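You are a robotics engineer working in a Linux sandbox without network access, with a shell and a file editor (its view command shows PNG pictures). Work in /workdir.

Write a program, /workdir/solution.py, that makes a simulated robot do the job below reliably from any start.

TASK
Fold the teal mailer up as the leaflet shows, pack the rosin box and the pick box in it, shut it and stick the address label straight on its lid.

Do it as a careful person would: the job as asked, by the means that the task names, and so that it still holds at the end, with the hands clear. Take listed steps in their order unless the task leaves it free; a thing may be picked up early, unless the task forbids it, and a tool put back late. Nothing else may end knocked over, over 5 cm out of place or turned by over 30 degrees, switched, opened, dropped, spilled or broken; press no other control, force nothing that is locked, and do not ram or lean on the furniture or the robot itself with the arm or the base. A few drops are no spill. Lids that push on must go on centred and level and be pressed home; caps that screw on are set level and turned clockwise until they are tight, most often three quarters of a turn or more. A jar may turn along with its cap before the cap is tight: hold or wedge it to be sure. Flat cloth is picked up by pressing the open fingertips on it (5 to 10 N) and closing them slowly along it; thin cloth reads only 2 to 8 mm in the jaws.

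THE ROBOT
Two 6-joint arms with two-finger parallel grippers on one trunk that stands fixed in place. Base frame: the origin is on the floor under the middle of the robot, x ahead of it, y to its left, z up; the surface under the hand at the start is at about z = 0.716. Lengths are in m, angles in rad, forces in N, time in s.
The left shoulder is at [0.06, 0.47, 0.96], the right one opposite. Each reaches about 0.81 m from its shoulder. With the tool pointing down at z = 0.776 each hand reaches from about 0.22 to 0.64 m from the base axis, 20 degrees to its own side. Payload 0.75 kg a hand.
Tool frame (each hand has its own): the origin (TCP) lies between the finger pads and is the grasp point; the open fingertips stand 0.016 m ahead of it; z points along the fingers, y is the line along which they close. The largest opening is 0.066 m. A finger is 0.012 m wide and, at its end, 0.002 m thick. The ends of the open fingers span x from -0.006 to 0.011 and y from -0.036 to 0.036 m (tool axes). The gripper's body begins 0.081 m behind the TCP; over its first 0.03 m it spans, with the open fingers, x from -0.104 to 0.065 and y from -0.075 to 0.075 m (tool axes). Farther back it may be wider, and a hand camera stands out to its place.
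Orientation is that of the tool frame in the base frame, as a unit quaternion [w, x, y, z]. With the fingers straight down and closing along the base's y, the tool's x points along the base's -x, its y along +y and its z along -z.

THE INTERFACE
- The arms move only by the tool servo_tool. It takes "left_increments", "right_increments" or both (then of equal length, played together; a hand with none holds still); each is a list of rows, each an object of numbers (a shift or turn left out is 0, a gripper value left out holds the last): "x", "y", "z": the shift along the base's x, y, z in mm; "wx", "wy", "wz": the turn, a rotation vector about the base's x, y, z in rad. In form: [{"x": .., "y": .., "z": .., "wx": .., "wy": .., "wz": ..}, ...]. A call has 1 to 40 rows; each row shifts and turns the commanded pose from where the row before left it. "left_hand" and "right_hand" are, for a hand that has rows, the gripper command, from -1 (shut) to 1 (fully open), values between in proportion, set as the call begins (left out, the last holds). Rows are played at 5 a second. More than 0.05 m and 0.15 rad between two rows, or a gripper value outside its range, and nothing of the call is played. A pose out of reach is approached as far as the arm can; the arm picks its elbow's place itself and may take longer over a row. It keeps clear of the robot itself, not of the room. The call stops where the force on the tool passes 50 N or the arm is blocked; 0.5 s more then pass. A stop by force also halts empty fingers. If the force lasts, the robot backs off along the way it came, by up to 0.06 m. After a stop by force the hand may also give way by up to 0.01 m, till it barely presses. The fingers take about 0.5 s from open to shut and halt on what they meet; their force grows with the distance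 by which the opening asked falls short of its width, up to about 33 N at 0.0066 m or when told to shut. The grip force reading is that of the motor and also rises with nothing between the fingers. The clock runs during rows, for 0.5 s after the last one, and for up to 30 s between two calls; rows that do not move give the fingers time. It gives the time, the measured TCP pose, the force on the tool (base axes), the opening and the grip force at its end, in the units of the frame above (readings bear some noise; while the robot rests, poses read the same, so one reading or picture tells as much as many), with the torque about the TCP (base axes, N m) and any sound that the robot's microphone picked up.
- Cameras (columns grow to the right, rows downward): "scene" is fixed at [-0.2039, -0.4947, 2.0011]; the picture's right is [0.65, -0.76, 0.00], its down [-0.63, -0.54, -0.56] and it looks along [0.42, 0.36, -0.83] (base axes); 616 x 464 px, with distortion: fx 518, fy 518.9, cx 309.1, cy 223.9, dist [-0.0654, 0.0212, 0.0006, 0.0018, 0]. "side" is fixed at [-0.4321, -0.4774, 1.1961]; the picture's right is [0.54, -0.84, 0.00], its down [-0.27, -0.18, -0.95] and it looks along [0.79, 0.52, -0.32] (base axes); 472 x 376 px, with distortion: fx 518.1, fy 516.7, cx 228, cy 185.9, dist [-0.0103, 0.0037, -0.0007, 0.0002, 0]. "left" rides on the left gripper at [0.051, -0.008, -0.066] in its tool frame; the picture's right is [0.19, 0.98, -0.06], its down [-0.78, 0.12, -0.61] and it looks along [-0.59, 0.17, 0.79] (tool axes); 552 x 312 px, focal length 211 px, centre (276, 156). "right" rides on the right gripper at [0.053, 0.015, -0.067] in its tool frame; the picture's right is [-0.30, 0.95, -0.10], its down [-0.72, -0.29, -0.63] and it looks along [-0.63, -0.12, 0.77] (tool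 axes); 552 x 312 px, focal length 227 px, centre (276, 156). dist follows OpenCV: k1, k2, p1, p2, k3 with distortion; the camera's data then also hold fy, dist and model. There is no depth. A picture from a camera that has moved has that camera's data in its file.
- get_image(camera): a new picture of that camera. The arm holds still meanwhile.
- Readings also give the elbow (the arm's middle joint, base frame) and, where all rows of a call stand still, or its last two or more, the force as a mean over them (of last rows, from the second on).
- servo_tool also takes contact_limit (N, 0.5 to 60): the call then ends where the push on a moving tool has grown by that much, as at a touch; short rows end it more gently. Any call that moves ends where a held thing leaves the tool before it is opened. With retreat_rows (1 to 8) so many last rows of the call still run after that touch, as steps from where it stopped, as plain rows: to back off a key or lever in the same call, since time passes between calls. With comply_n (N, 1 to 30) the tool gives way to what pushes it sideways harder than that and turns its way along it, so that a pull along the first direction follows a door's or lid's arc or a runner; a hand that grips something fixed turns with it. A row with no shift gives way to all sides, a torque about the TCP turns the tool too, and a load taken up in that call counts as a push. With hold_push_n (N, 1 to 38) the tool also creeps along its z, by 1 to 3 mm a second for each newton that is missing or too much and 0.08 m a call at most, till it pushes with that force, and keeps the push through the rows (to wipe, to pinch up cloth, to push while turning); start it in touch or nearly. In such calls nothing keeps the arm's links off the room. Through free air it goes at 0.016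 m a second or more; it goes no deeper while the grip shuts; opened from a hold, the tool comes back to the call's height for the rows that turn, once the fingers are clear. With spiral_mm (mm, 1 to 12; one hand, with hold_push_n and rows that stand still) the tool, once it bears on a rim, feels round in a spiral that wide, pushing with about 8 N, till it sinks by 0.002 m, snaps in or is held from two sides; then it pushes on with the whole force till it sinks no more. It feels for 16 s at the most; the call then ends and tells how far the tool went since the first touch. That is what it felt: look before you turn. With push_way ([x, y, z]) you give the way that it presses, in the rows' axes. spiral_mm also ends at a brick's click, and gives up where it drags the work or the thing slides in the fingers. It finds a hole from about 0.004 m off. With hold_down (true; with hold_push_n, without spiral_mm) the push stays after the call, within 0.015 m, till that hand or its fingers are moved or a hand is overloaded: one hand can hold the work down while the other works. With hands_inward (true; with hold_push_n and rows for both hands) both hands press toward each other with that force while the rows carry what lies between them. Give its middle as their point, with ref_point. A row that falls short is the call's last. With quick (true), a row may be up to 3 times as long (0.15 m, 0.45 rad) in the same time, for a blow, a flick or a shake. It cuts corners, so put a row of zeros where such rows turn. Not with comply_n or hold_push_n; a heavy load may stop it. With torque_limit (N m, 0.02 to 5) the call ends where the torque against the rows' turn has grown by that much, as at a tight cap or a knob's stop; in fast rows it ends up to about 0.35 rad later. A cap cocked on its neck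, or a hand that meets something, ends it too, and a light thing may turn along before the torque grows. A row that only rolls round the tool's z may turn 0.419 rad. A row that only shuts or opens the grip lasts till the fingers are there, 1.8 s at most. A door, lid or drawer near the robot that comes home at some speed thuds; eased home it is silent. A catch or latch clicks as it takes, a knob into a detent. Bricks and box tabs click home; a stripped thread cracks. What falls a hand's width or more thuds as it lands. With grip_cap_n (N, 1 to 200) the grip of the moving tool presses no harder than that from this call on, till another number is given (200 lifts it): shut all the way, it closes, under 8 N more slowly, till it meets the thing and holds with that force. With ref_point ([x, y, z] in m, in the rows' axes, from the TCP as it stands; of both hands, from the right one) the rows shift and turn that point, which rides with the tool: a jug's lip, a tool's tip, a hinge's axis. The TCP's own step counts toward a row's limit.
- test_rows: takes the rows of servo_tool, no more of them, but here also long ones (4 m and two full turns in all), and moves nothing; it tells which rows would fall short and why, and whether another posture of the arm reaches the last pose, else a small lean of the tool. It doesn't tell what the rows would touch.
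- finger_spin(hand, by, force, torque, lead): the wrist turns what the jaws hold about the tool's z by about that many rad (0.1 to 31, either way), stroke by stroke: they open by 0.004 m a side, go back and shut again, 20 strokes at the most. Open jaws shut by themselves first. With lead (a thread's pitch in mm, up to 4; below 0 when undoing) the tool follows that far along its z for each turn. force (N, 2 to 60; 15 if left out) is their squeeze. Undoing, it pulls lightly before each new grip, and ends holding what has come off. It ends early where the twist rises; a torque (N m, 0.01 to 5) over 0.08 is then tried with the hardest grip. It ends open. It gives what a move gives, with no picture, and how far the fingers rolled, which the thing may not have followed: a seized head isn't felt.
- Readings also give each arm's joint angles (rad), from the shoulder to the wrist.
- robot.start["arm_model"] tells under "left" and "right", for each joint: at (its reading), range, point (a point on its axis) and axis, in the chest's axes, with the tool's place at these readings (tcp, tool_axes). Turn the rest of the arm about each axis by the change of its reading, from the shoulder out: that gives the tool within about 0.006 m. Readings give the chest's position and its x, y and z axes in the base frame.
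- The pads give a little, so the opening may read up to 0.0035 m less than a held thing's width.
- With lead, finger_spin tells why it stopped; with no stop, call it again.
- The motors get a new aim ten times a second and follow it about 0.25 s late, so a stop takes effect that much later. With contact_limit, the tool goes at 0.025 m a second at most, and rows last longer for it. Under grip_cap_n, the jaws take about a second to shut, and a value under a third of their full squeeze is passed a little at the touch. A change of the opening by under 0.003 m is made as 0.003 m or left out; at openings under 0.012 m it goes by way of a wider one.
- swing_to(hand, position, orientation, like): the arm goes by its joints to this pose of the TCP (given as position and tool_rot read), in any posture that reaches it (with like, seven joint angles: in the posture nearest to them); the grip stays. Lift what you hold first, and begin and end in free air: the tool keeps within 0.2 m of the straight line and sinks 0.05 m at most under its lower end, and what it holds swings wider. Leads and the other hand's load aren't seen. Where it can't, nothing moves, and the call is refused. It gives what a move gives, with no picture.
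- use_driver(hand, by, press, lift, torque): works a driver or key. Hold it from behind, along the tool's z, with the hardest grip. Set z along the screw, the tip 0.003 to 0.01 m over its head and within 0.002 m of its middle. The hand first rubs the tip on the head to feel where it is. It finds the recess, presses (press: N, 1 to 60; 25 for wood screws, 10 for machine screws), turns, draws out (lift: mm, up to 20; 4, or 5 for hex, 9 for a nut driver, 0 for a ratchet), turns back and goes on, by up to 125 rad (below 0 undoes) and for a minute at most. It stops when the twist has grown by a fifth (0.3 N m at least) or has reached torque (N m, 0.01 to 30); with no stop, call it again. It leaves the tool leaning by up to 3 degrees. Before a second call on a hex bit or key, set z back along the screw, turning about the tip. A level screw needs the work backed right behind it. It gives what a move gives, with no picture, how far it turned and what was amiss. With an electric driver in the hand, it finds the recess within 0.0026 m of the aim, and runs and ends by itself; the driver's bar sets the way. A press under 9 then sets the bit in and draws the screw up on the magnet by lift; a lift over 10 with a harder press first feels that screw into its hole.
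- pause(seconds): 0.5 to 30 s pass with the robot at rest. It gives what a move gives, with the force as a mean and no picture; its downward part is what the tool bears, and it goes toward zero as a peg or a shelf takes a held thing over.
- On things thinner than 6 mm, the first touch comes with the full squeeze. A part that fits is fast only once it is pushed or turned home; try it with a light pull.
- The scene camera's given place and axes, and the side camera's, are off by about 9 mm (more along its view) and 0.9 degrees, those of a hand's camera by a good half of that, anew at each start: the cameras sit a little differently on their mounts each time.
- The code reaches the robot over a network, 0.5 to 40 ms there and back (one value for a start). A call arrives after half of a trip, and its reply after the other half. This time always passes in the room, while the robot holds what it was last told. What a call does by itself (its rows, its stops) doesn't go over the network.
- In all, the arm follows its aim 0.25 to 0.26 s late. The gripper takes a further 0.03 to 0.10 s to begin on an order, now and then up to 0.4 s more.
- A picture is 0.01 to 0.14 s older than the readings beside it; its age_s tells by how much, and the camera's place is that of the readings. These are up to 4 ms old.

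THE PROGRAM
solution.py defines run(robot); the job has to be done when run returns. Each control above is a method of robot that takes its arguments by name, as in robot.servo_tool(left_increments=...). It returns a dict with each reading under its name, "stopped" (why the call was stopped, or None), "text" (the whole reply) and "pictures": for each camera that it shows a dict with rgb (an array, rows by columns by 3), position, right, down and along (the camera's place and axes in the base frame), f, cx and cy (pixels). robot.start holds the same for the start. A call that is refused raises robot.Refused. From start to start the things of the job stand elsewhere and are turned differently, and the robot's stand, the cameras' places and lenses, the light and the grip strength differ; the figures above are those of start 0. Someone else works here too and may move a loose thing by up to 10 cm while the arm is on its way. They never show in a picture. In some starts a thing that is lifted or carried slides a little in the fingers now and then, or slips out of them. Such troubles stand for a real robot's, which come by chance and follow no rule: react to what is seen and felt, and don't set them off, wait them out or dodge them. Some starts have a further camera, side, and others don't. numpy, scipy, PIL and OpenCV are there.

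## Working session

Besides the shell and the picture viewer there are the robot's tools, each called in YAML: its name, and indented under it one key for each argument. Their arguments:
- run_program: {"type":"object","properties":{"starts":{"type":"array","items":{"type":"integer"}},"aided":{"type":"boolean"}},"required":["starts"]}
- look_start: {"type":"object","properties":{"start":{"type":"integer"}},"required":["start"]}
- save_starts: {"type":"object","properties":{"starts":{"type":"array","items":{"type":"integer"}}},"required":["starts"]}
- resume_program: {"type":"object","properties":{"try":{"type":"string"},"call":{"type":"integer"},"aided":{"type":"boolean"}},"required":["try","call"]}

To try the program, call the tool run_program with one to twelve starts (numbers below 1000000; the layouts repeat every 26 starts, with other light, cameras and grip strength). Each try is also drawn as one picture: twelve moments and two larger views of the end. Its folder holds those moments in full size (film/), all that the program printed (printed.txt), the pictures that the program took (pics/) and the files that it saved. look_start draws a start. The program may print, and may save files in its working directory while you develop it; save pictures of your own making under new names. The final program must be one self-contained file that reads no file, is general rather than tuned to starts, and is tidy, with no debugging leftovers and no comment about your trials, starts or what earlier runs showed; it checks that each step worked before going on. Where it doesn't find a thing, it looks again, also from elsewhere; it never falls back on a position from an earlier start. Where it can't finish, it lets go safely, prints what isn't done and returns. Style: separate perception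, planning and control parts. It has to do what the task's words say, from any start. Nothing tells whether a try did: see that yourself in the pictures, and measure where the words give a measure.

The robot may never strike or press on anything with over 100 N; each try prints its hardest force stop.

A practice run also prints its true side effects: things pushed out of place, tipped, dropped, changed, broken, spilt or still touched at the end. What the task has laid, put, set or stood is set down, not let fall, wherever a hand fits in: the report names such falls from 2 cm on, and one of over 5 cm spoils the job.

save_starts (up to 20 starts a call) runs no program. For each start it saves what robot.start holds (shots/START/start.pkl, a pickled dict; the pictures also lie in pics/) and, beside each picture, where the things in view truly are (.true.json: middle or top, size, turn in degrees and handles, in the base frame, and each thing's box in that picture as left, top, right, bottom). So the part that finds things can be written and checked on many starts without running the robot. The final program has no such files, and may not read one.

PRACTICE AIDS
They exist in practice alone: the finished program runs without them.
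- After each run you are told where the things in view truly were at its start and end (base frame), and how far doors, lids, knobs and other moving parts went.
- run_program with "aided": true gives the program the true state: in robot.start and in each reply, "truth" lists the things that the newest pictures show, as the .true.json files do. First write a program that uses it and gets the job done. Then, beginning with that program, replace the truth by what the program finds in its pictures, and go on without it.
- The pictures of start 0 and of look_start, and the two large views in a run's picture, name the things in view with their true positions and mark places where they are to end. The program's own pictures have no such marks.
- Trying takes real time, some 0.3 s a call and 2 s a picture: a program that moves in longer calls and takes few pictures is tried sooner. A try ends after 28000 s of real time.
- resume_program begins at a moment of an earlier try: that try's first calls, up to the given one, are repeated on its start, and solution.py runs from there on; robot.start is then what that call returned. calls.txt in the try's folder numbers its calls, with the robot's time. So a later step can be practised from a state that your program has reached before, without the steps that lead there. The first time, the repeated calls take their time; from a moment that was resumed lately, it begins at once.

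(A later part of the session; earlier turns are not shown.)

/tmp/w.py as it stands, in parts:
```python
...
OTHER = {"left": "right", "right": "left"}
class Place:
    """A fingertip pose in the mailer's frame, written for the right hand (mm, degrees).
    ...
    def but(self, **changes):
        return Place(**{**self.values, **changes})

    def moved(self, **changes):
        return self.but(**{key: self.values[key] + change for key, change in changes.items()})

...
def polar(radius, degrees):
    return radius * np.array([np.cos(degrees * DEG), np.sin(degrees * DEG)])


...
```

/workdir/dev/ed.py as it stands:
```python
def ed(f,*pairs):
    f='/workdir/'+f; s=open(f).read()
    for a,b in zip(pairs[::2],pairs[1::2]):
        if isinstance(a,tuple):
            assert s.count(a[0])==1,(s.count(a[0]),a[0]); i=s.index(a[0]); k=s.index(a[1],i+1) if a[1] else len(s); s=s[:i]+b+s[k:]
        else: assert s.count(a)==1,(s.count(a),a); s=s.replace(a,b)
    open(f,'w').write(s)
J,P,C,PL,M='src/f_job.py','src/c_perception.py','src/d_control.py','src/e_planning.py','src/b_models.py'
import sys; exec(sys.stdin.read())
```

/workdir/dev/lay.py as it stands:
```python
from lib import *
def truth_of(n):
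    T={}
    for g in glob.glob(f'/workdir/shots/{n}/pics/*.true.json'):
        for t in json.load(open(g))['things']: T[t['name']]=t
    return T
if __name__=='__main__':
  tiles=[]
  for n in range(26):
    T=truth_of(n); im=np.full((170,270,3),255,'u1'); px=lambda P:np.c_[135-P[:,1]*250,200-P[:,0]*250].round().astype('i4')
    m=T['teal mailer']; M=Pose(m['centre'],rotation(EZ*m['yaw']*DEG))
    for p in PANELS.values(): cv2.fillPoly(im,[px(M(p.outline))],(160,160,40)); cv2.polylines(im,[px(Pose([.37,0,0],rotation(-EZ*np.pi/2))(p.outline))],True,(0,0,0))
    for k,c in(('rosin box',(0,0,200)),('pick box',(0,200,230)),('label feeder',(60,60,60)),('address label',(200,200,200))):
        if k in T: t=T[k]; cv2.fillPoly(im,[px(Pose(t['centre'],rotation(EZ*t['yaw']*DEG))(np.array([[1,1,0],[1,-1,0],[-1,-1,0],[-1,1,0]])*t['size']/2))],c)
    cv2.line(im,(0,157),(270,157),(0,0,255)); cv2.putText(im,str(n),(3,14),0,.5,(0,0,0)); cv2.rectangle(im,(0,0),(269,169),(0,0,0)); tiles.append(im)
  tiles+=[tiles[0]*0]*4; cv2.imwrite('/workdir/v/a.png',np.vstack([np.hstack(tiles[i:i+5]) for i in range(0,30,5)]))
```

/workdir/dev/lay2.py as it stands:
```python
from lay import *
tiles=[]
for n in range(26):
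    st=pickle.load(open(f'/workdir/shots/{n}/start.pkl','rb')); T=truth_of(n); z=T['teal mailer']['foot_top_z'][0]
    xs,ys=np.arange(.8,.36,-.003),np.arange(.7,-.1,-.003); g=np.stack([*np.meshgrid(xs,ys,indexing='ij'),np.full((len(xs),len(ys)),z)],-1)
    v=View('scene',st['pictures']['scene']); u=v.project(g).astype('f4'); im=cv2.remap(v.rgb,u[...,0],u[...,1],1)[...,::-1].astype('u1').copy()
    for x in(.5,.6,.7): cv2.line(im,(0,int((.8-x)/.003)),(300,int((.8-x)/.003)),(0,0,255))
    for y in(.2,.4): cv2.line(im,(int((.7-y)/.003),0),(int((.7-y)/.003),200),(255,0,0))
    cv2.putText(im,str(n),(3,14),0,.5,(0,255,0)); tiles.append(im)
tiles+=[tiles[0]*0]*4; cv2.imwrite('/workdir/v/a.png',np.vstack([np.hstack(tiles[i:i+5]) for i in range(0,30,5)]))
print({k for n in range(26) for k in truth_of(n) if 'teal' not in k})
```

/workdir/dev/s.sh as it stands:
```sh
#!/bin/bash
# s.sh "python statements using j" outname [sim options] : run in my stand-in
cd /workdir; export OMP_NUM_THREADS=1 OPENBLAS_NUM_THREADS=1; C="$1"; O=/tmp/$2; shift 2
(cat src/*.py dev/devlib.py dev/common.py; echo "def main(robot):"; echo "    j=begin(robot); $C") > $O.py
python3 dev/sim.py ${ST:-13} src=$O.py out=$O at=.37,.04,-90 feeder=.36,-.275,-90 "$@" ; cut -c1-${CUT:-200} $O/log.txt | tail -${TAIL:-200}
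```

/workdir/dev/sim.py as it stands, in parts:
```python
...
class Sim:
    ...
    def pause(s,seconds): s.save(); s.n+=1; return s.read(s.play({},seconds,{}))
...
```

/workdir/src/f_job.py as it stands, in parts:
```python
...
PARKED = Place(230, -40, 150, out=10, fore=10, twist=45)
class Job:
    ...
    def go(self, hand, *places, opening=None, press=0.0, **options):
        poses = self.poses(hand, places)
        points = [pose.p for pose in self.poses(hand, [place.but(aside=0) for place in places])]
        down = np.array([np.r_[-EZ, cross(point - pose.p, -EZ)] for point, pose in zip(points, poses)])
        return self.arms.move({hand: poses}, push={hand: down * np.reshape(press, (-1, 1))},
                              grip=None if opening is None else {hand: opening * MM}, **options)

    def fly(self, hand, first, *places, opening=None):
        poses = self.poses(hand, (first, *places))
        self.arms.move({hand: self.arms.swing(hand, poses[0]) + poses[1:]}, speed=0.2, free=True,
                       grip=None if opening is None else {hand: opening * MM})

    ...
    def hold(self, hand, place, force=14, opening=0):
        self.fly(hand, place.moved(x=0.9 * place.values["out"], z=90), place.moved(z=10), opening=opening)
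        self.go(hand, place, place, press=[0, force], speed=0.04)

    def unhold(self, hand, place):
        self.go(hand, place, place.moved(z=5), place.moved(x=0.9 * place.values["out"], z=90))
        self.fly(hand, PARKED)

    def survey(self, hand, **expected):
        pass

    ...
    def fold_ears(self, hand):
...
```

View /workdir/v/a.png

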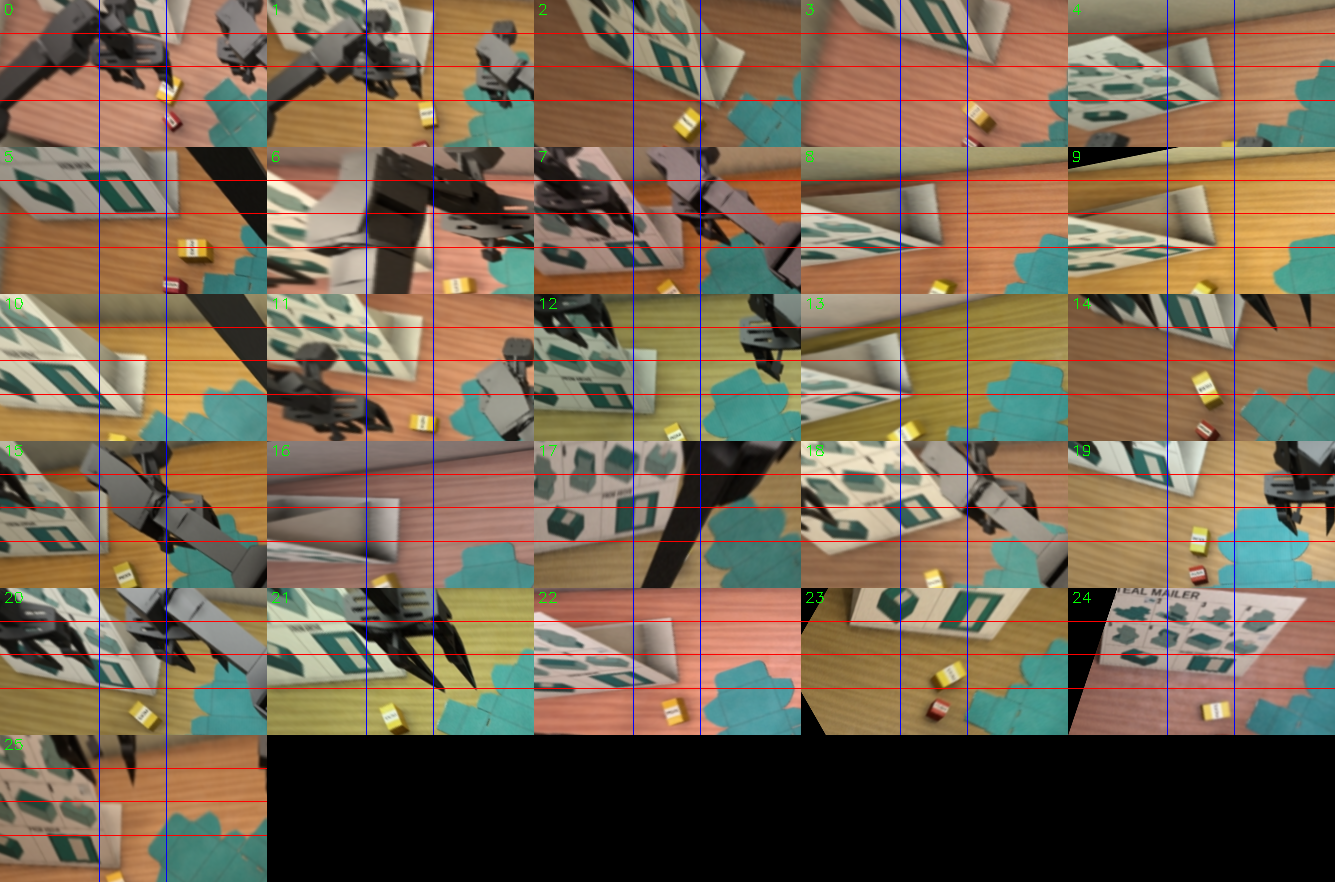

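```bash
cd /workdir
sed -i 's/at=.37,.04,-90/at=.37,.05,-90/' dev/s.sh
python3 dev/ed.py <<'E'
ed(J,("    def fold_ears","    def roll_side"),'''    def fold_ears(self, hand):
        holder = OTHER[hand]
        self.survey(hand)
        held = Place(128, -22, 1.5, out=46)
        self.hold(holder, held)
        for end in (1, -1):
            def sweeping(angle, radius=32):
                across, inward = polar(radius, angle)
                out = np.interp(angle, (20, 110), (48, 70)) if end > 0 else 42
                return Place(90 + across, end * (54 - inward), 41 if end > 0 else 30, out=out, twist=5, aside=-end * 24)

            self.fly(hand, sweeping(-62, 62).moved(x=35, z=85), sweeping(-62, 62).moved(x=5, z=40), sweeping(-62, 56), opening=48)
            self.go(hand, *map(sweeping, np.linspace(-45, 143, 11)))
            pinch = sweeping(143).but(y=end * 51, aside=0)
            self.go(hand, pinch, pinch, pinch, opening=9)
            self.arms.robot.pause(seconds=2)
            self.go(hand, sweeping(143), *map(sweeping, np.linspace(143, 60, 5)), sweeping(60).moved(x=18, z=10),
                    sweeping(60).moved(x=25, z=70), opening=48)
        self.fly(hand, PARKED)
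        self.unhold(holder, held)

''')
E
dev/s.sh "j.fold_front_wall('left'); j.survey('left'); j.fold_back_wall('left');j.fold_ears('right');j.fold_ears('left');j.roll_side('left')" w | grep -v '|$' | sed -n '1p;/^4[3-9] /,$p'
```

```text
sim 218s real 14s calls 85 END front=83 back=77 LFE=-58 LBE=89 LO=4 LI=9 LW=16 RFE=-49 RO=2 RT=5 RW=7 M466,28,727/-90
43 R 230,-40,150 | back=85
45 L -127,-22,4 e1,0,3 F-2,-2,25 | LT=1 M370,49,727/-90 {L:LO9}
46 R 118,128,39 w48.0 | {L:LO9}
47 R 70,66,41 e4,7,2 | front=84 back=124 LBE=-44 LO=2 LT=2 RBE=16 RO=-10 RT=7 RW=-11 M370,49,731/-90/tilt2 {L:LO10 R:back3 R:RBE5}
48 R 66,55,43 e2,4,2 w8.9 | back=113 lid=1 RBE=19 RO=-8 RW=-9 M368,49,732/-91/tilt3 {L:LO9 R:back1 R:RBE2 R:RW0}
49 pause ['']
50 R 132,50,111 w48.0 | back=85 LO=1 LW=15 RO=-3 M361,47,729/-93/tilt1 {L:LO10 R:RBE2}
51 R 114,-131,44 e-1,-4,13 F8,-4,14 | front=82 lid=3 RFE=-48 RW=8 M364,47,727/-93 LIMIT out of reach right deck {L:LO10 R:RFE9 R:RW0}
52 R 60,-53,40 e-3,5,9 F10,-5,18 | back=84 RFE=-126 M415,67,727/-71 {L:LO14 R:RFE18}
53 R 67,-48,26 e3,3,-4 w9.0 | front=83 back=83 RFE=-68 RW=7 M415,67,728/-71 {L:LO11}
54 pause ['']
55 R 132,-47,97 e3,3,-4 w48.0 | back=82 RFE=-49 M415,67,727/-71 {L:LO11 R:RFE1}
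56 R 233,-37,145 e3,3,-5 | M415,66,727/-71 {L:LO10}
57 L -169,-22,91 | M414,66,727/-71 {L:LO9}
60 R 127,-21,4 e-1,1,3 F1,-1,21 | M415,66,727/-71 {R:RO9}
61 L -118,128,40 w48.0 | {R:RO9}
62 L -66,59,39 | back=85 LBE=143 LO=-1 M415,66,728/-71 {L:LBE5 R:RO9}
63 L -65,53,42 e0,2,1 w9.3 | back=87 lid=-1 LBE=168 M414,66,728/-71/tilt1 {L:back3 L:LBE1 R:RO9}
64 pause ['']
65 L -132,50,109 w48.0 | back=74 LBE=89 M414,66,727/-71 {L:back0 L:LBE1 L:LW0 R:RO9}
66 L -116,-128,41 e-1,-1,9 | back=86 LW=16 LIMIT out of reach left deck {L:LW0 R:RO9}
67 L -116,-128,41 e-53,-70,9 | LIMIT out of reach left deck {R:RO9}
68 L -56,-59,38 e9,-8,8 w8.6 | front=84 back=81 LFE=-114 RT=5 M448,64,727/-83 {L:LFE9 R:RO14}
69 pause ['']
70 L -129,-49,101 w48.0 | front=83 back=80 lid=1 LFE=-58 M462,63,727/-89 {L:LFE7 R:RO11}
71 L -230,-39,149 | {R:RO10}
72 R 170,-22,94 e0,0,2 | {R:RO10}
76 L -193,0,1 F1,0,19 | back=78 {L:LT16}
77 L -193,-1,1 F5,8,13 | M462,64,727/-89 {L:LT22 L:table17}
78 L -193,-1,0 F-5,-8,20 | {L:LT16 L:table17}
79 L -192,-1,0 F-3,-6,19 w61.3 | back=77 {L:LI9 L:LT16}
80 L -189,-1,13 e-5,-1,0 F-8,-8,24 w60.0 | LI=25 {L:LI7 L:LT21}
81 L -186,0,76 w66.0 | LI=10 M463,61,727/-90 {L:LT20}
84 L -22,0,96 F-10,-11,1 | LO=4 LI=9 RO=2 M466,28,727/-90 {L:LI0}
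EXC Trouble('the left hand cannot reach where it has to go') roll_side>go>_move>move>_rows
   self.go(hand, roll, roll.but(x=140), roll.but(x=110, z=100), roll.but(x=80, z=103), roll.but(x=55, z=90),
  q [ 0.35  0.38  1.54  0.03  0.58 -3.2 ] [ 0.69  0.63  1.93  0.5   1.03 -2.48]
```

```bash
cd /workdir && python3 dev/ed.py <<'E'
ed(J,("            def sweeping(angle, radius=32)","        self.fly(hand, PARKED)\n        self.unhold(holder, held)\n\n    def roll"),'''            track = ((34, -50, 18, 48), (34, 0, 18, 48), (32, 22, 18, 48), (26, 36, 22, 52), (12, 41, 30, 58),
                     (-3, 38, 38, 66), (-16, 31, 41, 70), (-25, 19, 41, 70))
            path = [Place(90 + x, 54 - y, z, out=out, twist=5, aside=-24) if end > 0 else
                    Place(90 + x, y - 54, min(z, 30), out=25, fore=min(0, 0.4 * y), aside=24) for x, y, z, out in track]
            self.fly(hand, path[0].moved(x=25, y=10 * end, z=100), path[0].moved(y=8 * end, z=50), path[0], opening=48)
            self.go(hand, *path)
            pinch = path[-1].but(y=end * 51, aside=0)
            self.go(hand, pinch, pinch, pinch, opening=9)
            self.arms.robot.pause(seconds=2)
            self.go(hand, *path[:3:-1], path[4].moved(x=22, z=15), path[4].moved(x=30, z=85), opening=48)
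''',
'''        self.go(hand, hook.moved(z=45), opening=66, free=True)
''','''        self.go(hand, hook.moved(z=45), opening=66, free=True)
        self.hold(OTHER[hand], Place(128, -22, 1.5, out=46))
''',"def hold(self, hand, place, force=14","def hold(self, hand, place, force=18")
E
dev/s.sh "j.fold_ears('right');j.fold_ears('left');j.roll_side('left')" e resume=/tmp/w call=43 | grep -v '|$'
```

```text
sim 222s real 7s calls 87 END front=83 back=77 lid=-2 LFE=-48 LBE=88 LO=36 LT=19 LI=14 LW=15 RFE=-44 RBE=88 RT=3 RW=-11 M461,59,727/-90
44 L -128,-22,12 w0.0 | front=82 back=85 lid=5 LFE=-40 LBE=-45 LW=16 RFE=-40 RBE=-45 RT=2 RW=-12 M370,50,727/-90
45 L -127,-22,4 e1,0,3 F-2,-2,29 | LT=2 M370,49,727/-90 {L:LO11}
46 R 126,128,16 w48.0 | back=84 {L:LO12}
47 R 65,56,37 e-1,-3,-2 | front=86 back=86 lid=3 LO=4 LT=3 RBE=140 RO=-12 RT=5 M370,49,735/-90/tilt5 {!R.cam:RI0 L:LO12 R:RBE7}
48 R 65,53,43 e0,2,2 w9.3 | front=85 back=88 RBE=167 RO=-6 M370,49,733/-90/tilt4 {L:LO12 R:back2 R:RBE1}
49 pause ['']
50 R 133,37,115 w48.0 | back=82 lid=1 RBE=89 M370,49,727/-90 {L:LO12 R:RBE1}
51 R 123,-130,32 e-1,-3,5 F10,-8,14 w47.4 | front=81 RFE=-41 {L:LO12 R:RFE9}
52 R 65,-59,30 w48.0 | front=96 LFE=-39 RFE=-111 M414,68,727/-73 {L:LO17 R:RFE17}
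53 R 65,-51,30 w9.0 | front=86 RFE=-57 {L:LO14}
54 pause ['']
55 R 132,-36,117 w48.0 | front=85 RFE=-44 M414,68,727/-72 {L:LO13 R:RFE1}
56 R 230,-40,150 | {L:LO12}
57 L -169,-22,91 | M413,66,727/-72 {L:LO12}
60 R 127,-21,4 e-1,1,3 F1,-1,25 | M414,67,727/-72 {R:RO10}
61 L -126,128,16 w48.0 | {R:RO11}
62 L -66,58,39 | back=68 LBE=129 LO=-7 LT=2 RO=3 RT=3 M414,66,733/-72/tilt3 {!L.cam:LI0 L:LBE15 R:RO12}
63 L -66,54,42 e-1,3,1 w9.3 | back=87 lid=-3 LBE=167 LO=-5 LW=15 RO=2 RW=-11 M414,66,731/-72/tilt2 {L:back2 L:LBE1 R:RO12}
64 pause ['']
65 L -133,37,113 w48.0 | back=78 LBE=88 M414,66,727/-72 {L:back1 L:LBE1 R:RO12}
66 L -123,-131,31 e1,-4,5 F-8,-5,16 w47.4 | front=82 LFE=-41 {L:LFE8 R:RO12}
67 L -65,-59,30 w48.0 | front=98 back=77 lid=-2 LFE=-107 RBE=88 M461,59,727/-89 {L:LFE16 R:RO16}
68 L -65,-51,31 w9.0 | front=86 LFE=-55 {R:RO13}
69 pause ['']
70 L -132,-37,115 w48.0 | front=85 LFE=-40 {L:LFE1 R:RO13}
71 L -231,-40,149 | {R:RO13}
72 R 170,-21,94 e0,1,3 | M460,61,727/-90 {R:RO12}
76 L -192,0,1 F1,0,19 | {L:LT24}
77 L -193,-1,1 F5,8,13 | M460,61,728/-90 {L:LT24 L:table17}
78 L -193,-1,0 F-5,-8,20 | M460,61,727/-90 {L:LT16 L:table17}
79 L -192,-1,0 F-3,-6,20 w61.4 | back=76 {L:LI8 L:LT16}
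80 L -189,-1,13 e-5,-1,0 F-8,-8,24 w60.1 | back=77 LI=26 {L:LI7 L:LT22}
81 L -186,1,76 e1,1,2 w66.0 | LI=10 M461,58,727/-90 {L:LT19}
84 R 127,-21,4 e-1,1,3 F1,-1,25 | LI=9 M461,59,727/-90 {R:RO10}
85 L -194,1,8 | {R:RO10}
86 L -23,1,96 F-11,-11,2 | front=83 LFE=-48 LO=77 LT=44 LI=33 {L:LI5 R:RO11}
87 L -197,0,130 | LO=36 LT=19 LI=14 {L:LI0 R:RO11}
EXC Trouble('the left hand cannot reach where it has to go') roll_side>go>_move>move>_rows
   self.go(hand, roll, roll.but(x=140), roll.but(x=110, z=100), roll.but(x=80, z=103), roll.but(x=55, z=90),
  q [ 0.35  0.38  1.54  0.03  0.58 -3.2 ] [ 0.7   0.63  1.93  0.5   1.03 -2.48]
```

```bash
cd /workdir && python3 dev/ed.py <<'E'
ed(J,"Place(90 + x, y - 54, min(z, 30), out=25, fore=min(0, 0.4 * y), aside=24)","Place(90 + x, y - 54, 30, out=15, aside=24)",
'''            self.fly(hand, path[0].moved(x=25, y=10 * end, z=100), path[0].moved(y=8 * end, z=50), path[0], opening=48)
            self.go(hand, *path)
''','''            start = path[0].moved(y=12 * end).but(aside=0)
            self.fly(hand, start.moved(x=25, z=100), start.moved(z=50), start, opening=0)
            self.go(hand, *path[1:], opening=48)
''')
E
dev/s.sh "j.fold_ears('right');j.fold_ears('left');j.roll_side('left')" e resume=/tmp/w call=43 | grep -v '|$' | sed 2,8d
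```

```text
sim 221s real 7s calls 87 END front=80 back=77 lid=-1 LFE=-41 LBE=89 LO=35 LT=20 LI=14 LW=15 RFE=-6 RBE=88 RT=4 RI=2 RW=-11 M407,45,728/-93
51 R 124,-116,31 w0.0 | RW=-11 {L:LO12}
52 R 65,-59,30 w48.0 | front=105 back=83 RFE=-4 RT=7 M383,54,727/-85 {L:LO15 R:front2 R:RFE13}
53 R 65,-51,30 w9.0 | front=95 back=82 {L:LO13 R:front1}
54 pause ['']
55 R 132,-36,117 w48.0 | front=86 M383,54,728/-85 {L:LO12 R:front1 R:RFE2}
56 R 230,-40,150 | {L:LO12}
57 L -169,-22,91 | front=85 M383,53,728/-85 {L:LO11}
60 R 127,-21,4 e-1,1,3 F2,-2,26 | M383,54,727/-85 {R:RO11}
61 L -124,116,18 | {R:RO11}
62 L -67,59,38 w48.0 | back=77 lid=-1 LBE=146 LO=-10 LT=2 RFE=-6 RO=4 RT=5 M378,53,735/-83/tilt4 {!L.cam:LI0 L:LBE14 R:RO13}
63 L -65,52,42 w9.2 | back=80 lid=-4 LBE=168 LO=-6 LW=15 RO=2 M379,53,731/-83/tilt3 {L:back1 L:LBE1 R:RO12}
64 pause ['']
65 L -133,37,113 w48.0 | back=69 lid=-1 LBE=89 M379,53,727/-83 {L:back0 L:LBE1 R:RO11}
66 L -123,-116,31 w0.0 | {R:RO11}
67 L -65,-59,30 w48.0 | front=93 back=72 LFE=-20 RBE=88 RT=4 M405,46,727/-93 {L:front1 L:LFE13 R:RO17}
68 L -65,-51,30 w9.0 | front=86 {L:front1 R:RO13}
69 pause ['']
70 L -132,-37,115 w48.0 | LFE=-19 M406,46,727/-93 {L:front1 L:LFE1 R:RO12}
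71 L -230,-40,149 | M406,47,727/-93 {R:RO12}
72 R 169,-22,93 | M405,47,727/-93 {R:RO12}
76 L -193,-1,1 F0,0,19 | front=85 back=73 {L:LT16}
77 L -193,-1,1 e-1,-1,2 F5,7,14 | back=74 {L:LT25 L:table18}
78 L -193,-1,0 F-5,-7,20 | back=75 {L:LT15 L:table17}
79 L -192,-1,0 F-3,-6,19 w61.2 | LI=1 M405,48,727/-93 {L:LI9 L:LT15}
80 L -189,-1,13 e-5,-1,0 F-7,-7,24 w59.8 | back=77 LI=26 M406,47,727/-93 {L:LI7 L:LT21}
81 L -186,0,75 w66.0 | LI=10 M407,44,727/-93 {L:LT20}
84 R 127,-22,4 e-1,0,3 F2,-1,26 | LI=9 M407,45,727/-93 {R:RO10}
85 L -194,0,8 | {R:RO10}
86 L -23,1,96 | front=80 LFE=-41 LO=76 LT=45 LI=33 M407,45,728/-93 {L:LI5 R:RO11}
87 L -197,0,130 | LO=35 LT=20 LI=14 {L:LI0 R:RO11}
EXC Trouble('the left hand cannot reach where it has to go') roll_side>go>_move>move>_rows
   self.go(hand, roll, roll.but(x=140), roll.but(x=110, z=100), roll.but(x=80, z=103), roll.but(x=55, z=90),
  q [ 0.42  0.31  1.68  0.03  0.53 -3.24] [ 0.79  0.55  2.06  0.54  0.97 -2.45]
```

```bash
cd /workdir; wc -l src/*.py dev/*.py; cat src/e_planning.py src/f_job.py
```

```text
    80 src/a_geometry.py
   164 src/b_models.py
   351 src/c_perception.py
   181 src/d_control.py
    38 src/e_planning.py
   174 src/f_job.py
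    27 dev/an1.py
    24 dev/an2.py
    24 dev/an3.py
    23 dev/an4.py
    49 dev/an5.py
    10 dev/an6.py
    17 dev/an7.py
    14 dev/cam.py
    23 dev/common.py
   104 dev/devlib.py
    33 dev/dry.py
     1 dev/e0.py
    16 dev/e1.py
    27 dev/e2.py
     8 dev/e3.py
    13 dev/e4.py
    22 dev/e5.py
    28 dev/e6.py
    16 dev/e7.py
    19 dev/e8.py
    17 dev/e9.py
     9 dev/ed.py
    56 dev/fit0.py
     6 dev/ft.py
    22 dev/geo.py
    30 dev/kin.py
    16 dev/lay.py
    11 dev/lay2.py
     3 dev/lib.py
    18 dev/mont.py
    15 dev/rect.py
   184 dev/sim.py
    18 dev/starts.py
    46 dev/xlib.py
  1937 total
# ======================================================================================
# Planning
# ======================================================================================

SIDE = {"left": -1, "right": 1}
OTHER = {"left": "right", "right": "left"}


class Place:
    """A fingertip pose in the mailer's frame, written for the right hand (mm, degrees).

    The left hand takes the mirror image. Upright, the fingers close along y, with the camera
    outward; twist turns the camera toward the front; then the hand leans outward by out and
    toward the front by fore. The point lies aside of the fingers' middle along their closing
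    line: +33 is the far finger's tip when fully open.
    """

    def __init__(self, x, y, z, out=0.0, fore=0.0, twist=0.0, aside=0.0):
        self.values = dict(x=x, y=y, z=z, out=out, fore=fore, twist=twist, aside=aside)

    def but(self, **changes):
        return Place(**{**self.values, **changes})

    def moved(self, **changes):
        return self.but(**{key: self.values[key] + change for key, change in changes.items()})

    def pose(self, hand):
        x, y, z, out, fore, twist, aside = self.values.values()
        turn = rotation(EX * fore * DEG) @ rotation(EY * out * DEG) @ rotation(-EZ * twist * DEG)
        mirror = np.array([SIDE[hand], 1, 1])
        camera, fingers = mirror * turn[:, 0], -mirror * turn[:, 2]
        return Pose(mirror * ([x, y, z] - aside * turn[:, 1]) * MM, np.c_[camera, cross(fingers, camera), fingers])


def polar(radius, degrees):
    return radius * np.array([np.cos(degrees * DEG), np.sin(degrees * DEG)])


# ======================================================================================
# The job
# ======================================================================================

PARKED = Place(230, -40, 150, out=10, fore=10, twist=45)


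class Job:
    def __init__(self, robot):
        self.world = World(robot.start)
        self.arms = Arms(robot, self.world)

    # ---- moving about the mailer -------------------------------------------------------

    def poses(self, hand, places):
        return [self.world.mailer * place.pose(hand) for place in places]

    def go(self, hand, *places, opening=None, press=0.0, **options):
        poses = self.poses(hand, places)
        points = [pose.p for pose in self.poses(hand, [place.but(aside=0) for place in places])]
        down = np.array([np.r_[-EZ, cross(point - pose.p, -EZ)] for point, pose in zip(points, poses)])
        return self.arms.move({hand: poses}, push={hand: down * np.reshape(press, (-1, 1))},
                              grip=None if opening is None else {hand: opening * MM}, **options)

    def fly(self, hand, first, *places, opening=None):
        poses = self.poses(hand, (first, *places))
        self.arms.move({hand: self.arms.swing(hand, poses[0]) + poses[1:]}, speed=0.2, free=True,
                       grip=None if opening is None else {hand: opening * MM})

    def settle(self, hand, *places, within=1.5, opening=None):
        self.arms.reach({hand: self.poses(hand, places)}, within * MM,
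                        grip=None if opening is None else {hand: opening * MM})

    def hold(self, hand, place, force=18, opening=0):
        self.fly(hand, place.moved(x=0.9 * place.values["out"], z=90), place.moved(z=10), opening=opening)
        self.go(hand, place, place, press=[0, force], speed=0.04)

    def unhold(self, hand, place):
        self.go(hand, place, place.moved(z=5), place.moved(x=0.9 * place.values["out"], z=90))
        self.fly(hand, PARKED)

    def survey(self, hand, **expected):
        pass

    def drag(self, goal):
        grip = Place(80, 10, 1.5, out=12, fore=5, twist=90)
        self.arms.move({hand: self.poses(hand, [grip.moved(x=30, z=80), grip.moved(z=10)]) for hand in HANDS},
                       grip=dict.fromkeys(HANDS, 0), free=True, speed=0.2)
        start = self.world.mailer
        stations = [start] + [start.nudged(start.twist_to(goal) * share) for share in (0, 0.02, 0.25, 0.5, 0.75, 1)]
        paths = {hand: [station * grip.pose(hand) for station in stations] for hand in HANDS}
        self.arms.move(paths, speed=0.06, push={hand: [np.zeros(6)] + [np.r_[3 * unit(b.p - a.p) - 7 * EZ, 0, 0, 0] for a, b in zip(path, path[1:])]
                                                for hand, path in paths.items()})
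        self.world.assume_mailer(goal, 6 * MM, 0.04)
        self.arms.move({hand: self.poses(hand, [grip, grip.moved(z=15), Place(160, 0, 130, out=20, twist=45)]) for hand in HANDS},
                       grip=dict.fromkeys(HANDS, 0))
        self.arms.move({hand: self.poses(hand, [Place(160, 0, 130, out=20, twist=45)]) for hand in HANDS},
                       grip=dict.fromkeys(HANDS, 0.066))

    # ---- folding -----------------------------------------------------------------------

    def point(self, hand, place):
        """Where the point of the hand that the place speaks of is now (mailer's frame, mm, as for the right hand)."""
        on_hand = place.pose(hand).inverse()(place.but(aside=0).pose(hand).p)
        return (self.world.mailer.inverse() * self.world.tip(hand))(on_hand) * [SIDE[hand], 1, 1] / MM

    def pinch_up(self, hand, pivot, lean, way):
        """Raise a flat flap a little: one finger presses at the pivot, the other bites the flap's edge."""
        def leaning(angle, opening=66):
            return pivot.but(**{lean: way * angle}, aside=np.sign(pivot.values["aside"]) * opening / 2)

        self.fly(hand, pivot.moved(z=100), pivot.moved(z=30), opening=66)
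        self.survey(hand)
        self.settle(hand, pivot.moved(z=5))
        self.go(hand, pivot, pivot, press=[0, 16], speed=0.03)
        card = self.point(hand, pivot)[2]
        self.go(hand, leaning(-4.2), press=16)
        table = self.point(hand, leaning(0, -66))[2]
        self.go(hand, leaning(np.clip((table - card) / 66 / DEG, -3.6, -1.5)), press=16)
        opening = self.arms.grip(hand, 0, grip_cap_n=9) / MM
        if not 54 < opening < 65:
            raise Trouble("the finger missed the flap's edge")
        pivot = pivot.moved(**{"y" if lean == "fore" else "x": -3 * way if lean == "fore" else -3})
        self.go(hand, *[leaning(angle, opening) for angle in (0, 4, 10, 16, 22)], press=20)
        self.go(hand, leaning(22), leaning(22), leaning(22).moved(z=5), leaning(22).moved(z=60),
                press=[8, 0, 0, 0], opening=66, grip_cap_n=200)

    def fold_front_wall(self, hand):
        holder = OTHER[hand]
        self.pinch_up(hand, Place(99, -51.3, 1.5, aside=33), "fore", -1)
        hook = Place(50, -120, 60, out=15, fore=11, aside=-33)
        self.fly(hand, hook, opening=66)
        held = Place(55, 32, 1.5, out=35, twist=90)
        self.hold(holder, held)
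        self.survey(hand)
        path = [hook.but(y=-122, z=1, out=8), hook.but(y=-113, z=1.5, out=8)]
        for angle in np.linspace(25, 160, 14):
            reach, height = polar(61, angle) - polar(13, max(angle, 60)) - polar(1.5, angle + 90)
            path.append(hook.but(y=-54 - reach, z=height))
        self.settle(hand, path[0].moved(z=20), path[0].moved(z=2))
        self.go(hand, *path, path[-1], press=[0] * 16 + [4], speed=0.1)
        self.arms.robot.pause(seconds=4)
        self.go(hand, *path[:8:-1], hook.but(y=-70, z=55), hook.but(x=100, y=-80, z=100), speed=0.15)
        self.unhold(holder, held)

    def fold_back_wall(self, hand):
        holder = OTHER[hand]
        self.pinch_up(hand, Place(106, 51.3, 1.5, aside=-33), "fore", 1)
        blade = Place(145, 178, 0.5, out=52, twist=-90, aside=-33)
        self.fly(hand, blade.moved(x=20, z=70), opening=66)
        held = Place(55, -22, 1.5, out=42)
        self.hold(holder, held)
        self.survey(hand)
        self.settle(hand, blade.moved(z=20), blade.moved(z=2))
        path = [blade, blade.but(x=122), blade.but(x=95, z=15)]
        for angle in np.linspace(15, 98, 7):
            reach, height = polar(np.interp(angle, (15, 60), (120, 90)), angle)
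            path.append(blade.but(x=68, y=54 + reach, z=height, fore=0.4 * angle))
        self.go(hand, *path, path[-2], path[-3], path[-4], path[-4].moved(x=120, z=40))
        self.go(holder, held, held.moved(z=10))
        held = Place(128, -22, 1.5, out=46)
        self.go(holder, held.moved(z=10), held, held, press=[0, 0, 18])
        self.survey(hand)

        def pushing(angle):
            reach, height = polar(78, angle) - polar(4, angle + 90)
            return Place(66, 54 + reach, height, out=np.interp(angle, (130, 160), (68, 60)))

        behind = pushing(45).but(y=160, z=42)
        self.fly(hand, behind.moved(x=120, z=60), behind.moved(x=80), behind, opening=0)
        self.go(hand, *map(pushing, np.linspace(45, 162, 14)), pushing(162), press=[0] * 14 + [4])
        self.arms.robot.pause(seconds=4)
        self.go(hand, *map(pushing, np.linspace(150, 70, 7)), pushing(70).moved(y=35), pushing(70).moved(x=110, y=35, z=20))
        self.fly(hand, PARKED)
        self.unhold(holder, held)

    def fold_ears(self, hand):
        holder = OTHER[hand]
        self.survey(hand)
        held = Place(128, -22, 1.5, out=46)
        self.hold(holder, held)
        for end in (1, -1):
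            track = ((34, -50, 18, 48), (34, 0, 18, 48), (32, 22, 18, 48), (26, 36, 22, 52), (12, 41, 30, 58),
                     (-3, 38, 38, 66), (-16, 31, 41, 70), (-25, 19, 41, 70))
            path = [Place(90 + x, 54 - y, z, out=out, twist=5, aside=-24) if end > 0 else
                    Place(90 + x, y - 54, 30, out=15, aside=24) for x, y, z, out in track]
            start = path[0].moved(y=12 * end).but(aside=0)
            self.fly(hand, start.moved(x=25, z=100), start.moved(z=50), start, opening=0)
            self.go(hand, *path[1:], opening=48)
            pinch = path[-1].but(y=end * 51, aside=0)
            self.go(hand, pinch, pinch, pinch, opening=9)
            self.arms.robot.pause(seconds=2)
            self.go(hand, *path[:3:-1], path[4].moved(x=22, z=15), path[4].moved(x=30, z=85), opening=48)
        self.fly(hand, PARKED)
        self.unhold(holder, held)

    def roll_side(self, hand):
        self.pinch_up(hand, Place(159, 0, 1.5, twist=-90, aside=33), "out", -1)
        hook = Place(226, 0, 3, out=8, twist=-90, aside=-33)
        self.go(hand, hook.moved(z=45), opening=66, free=True)
        self.hold(OTHER[hand], Place(128, -22, 1.5, out=46))
        self.survey(hand)
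        self.go(hand, hook, free=True)
        curl = ((216, 4), (211, 22), (200, 45), (180, 73), (150, 92), (115, 104), (80, 104), (55, 92))
        self.go(hand, *[hook.but(x=x, z=z) for x, z in curl])
        self.go(hand, hook.but(x=85, z=110), hook.but(x=140, z=125), hook.but(x=230, z=125))
        roll = Place(175, 0, 92, out=20, fore=10, twist=-90, aside=29)
        self.go(hand, roll, roll.but(x=140), roll.but(x=110, z=100), roll.but(x=80, z=103), roll.but(x=55, z=90),
                roll.but(x=42, z=68, out=10), opening=58)
        for opening, z in ((48, 48), (36, 33), (22, 24)):
            self.go(hand, roll.but(x=95.5 - opening, z=z, out=0, aside=opening / 2), opening=opening)
        self.go(hand, roll.but(x=89.7, z=20, out=0, aside=0), opening=0)
        self.go(hand, roll.but(x=89.7, z=20, out=0, aside=0), opening=30)
        self.go(hand, roll.but(x=89.7, z=100, out=0, aside=0), Place(230, -40, 150, out=20, fore=10))
```

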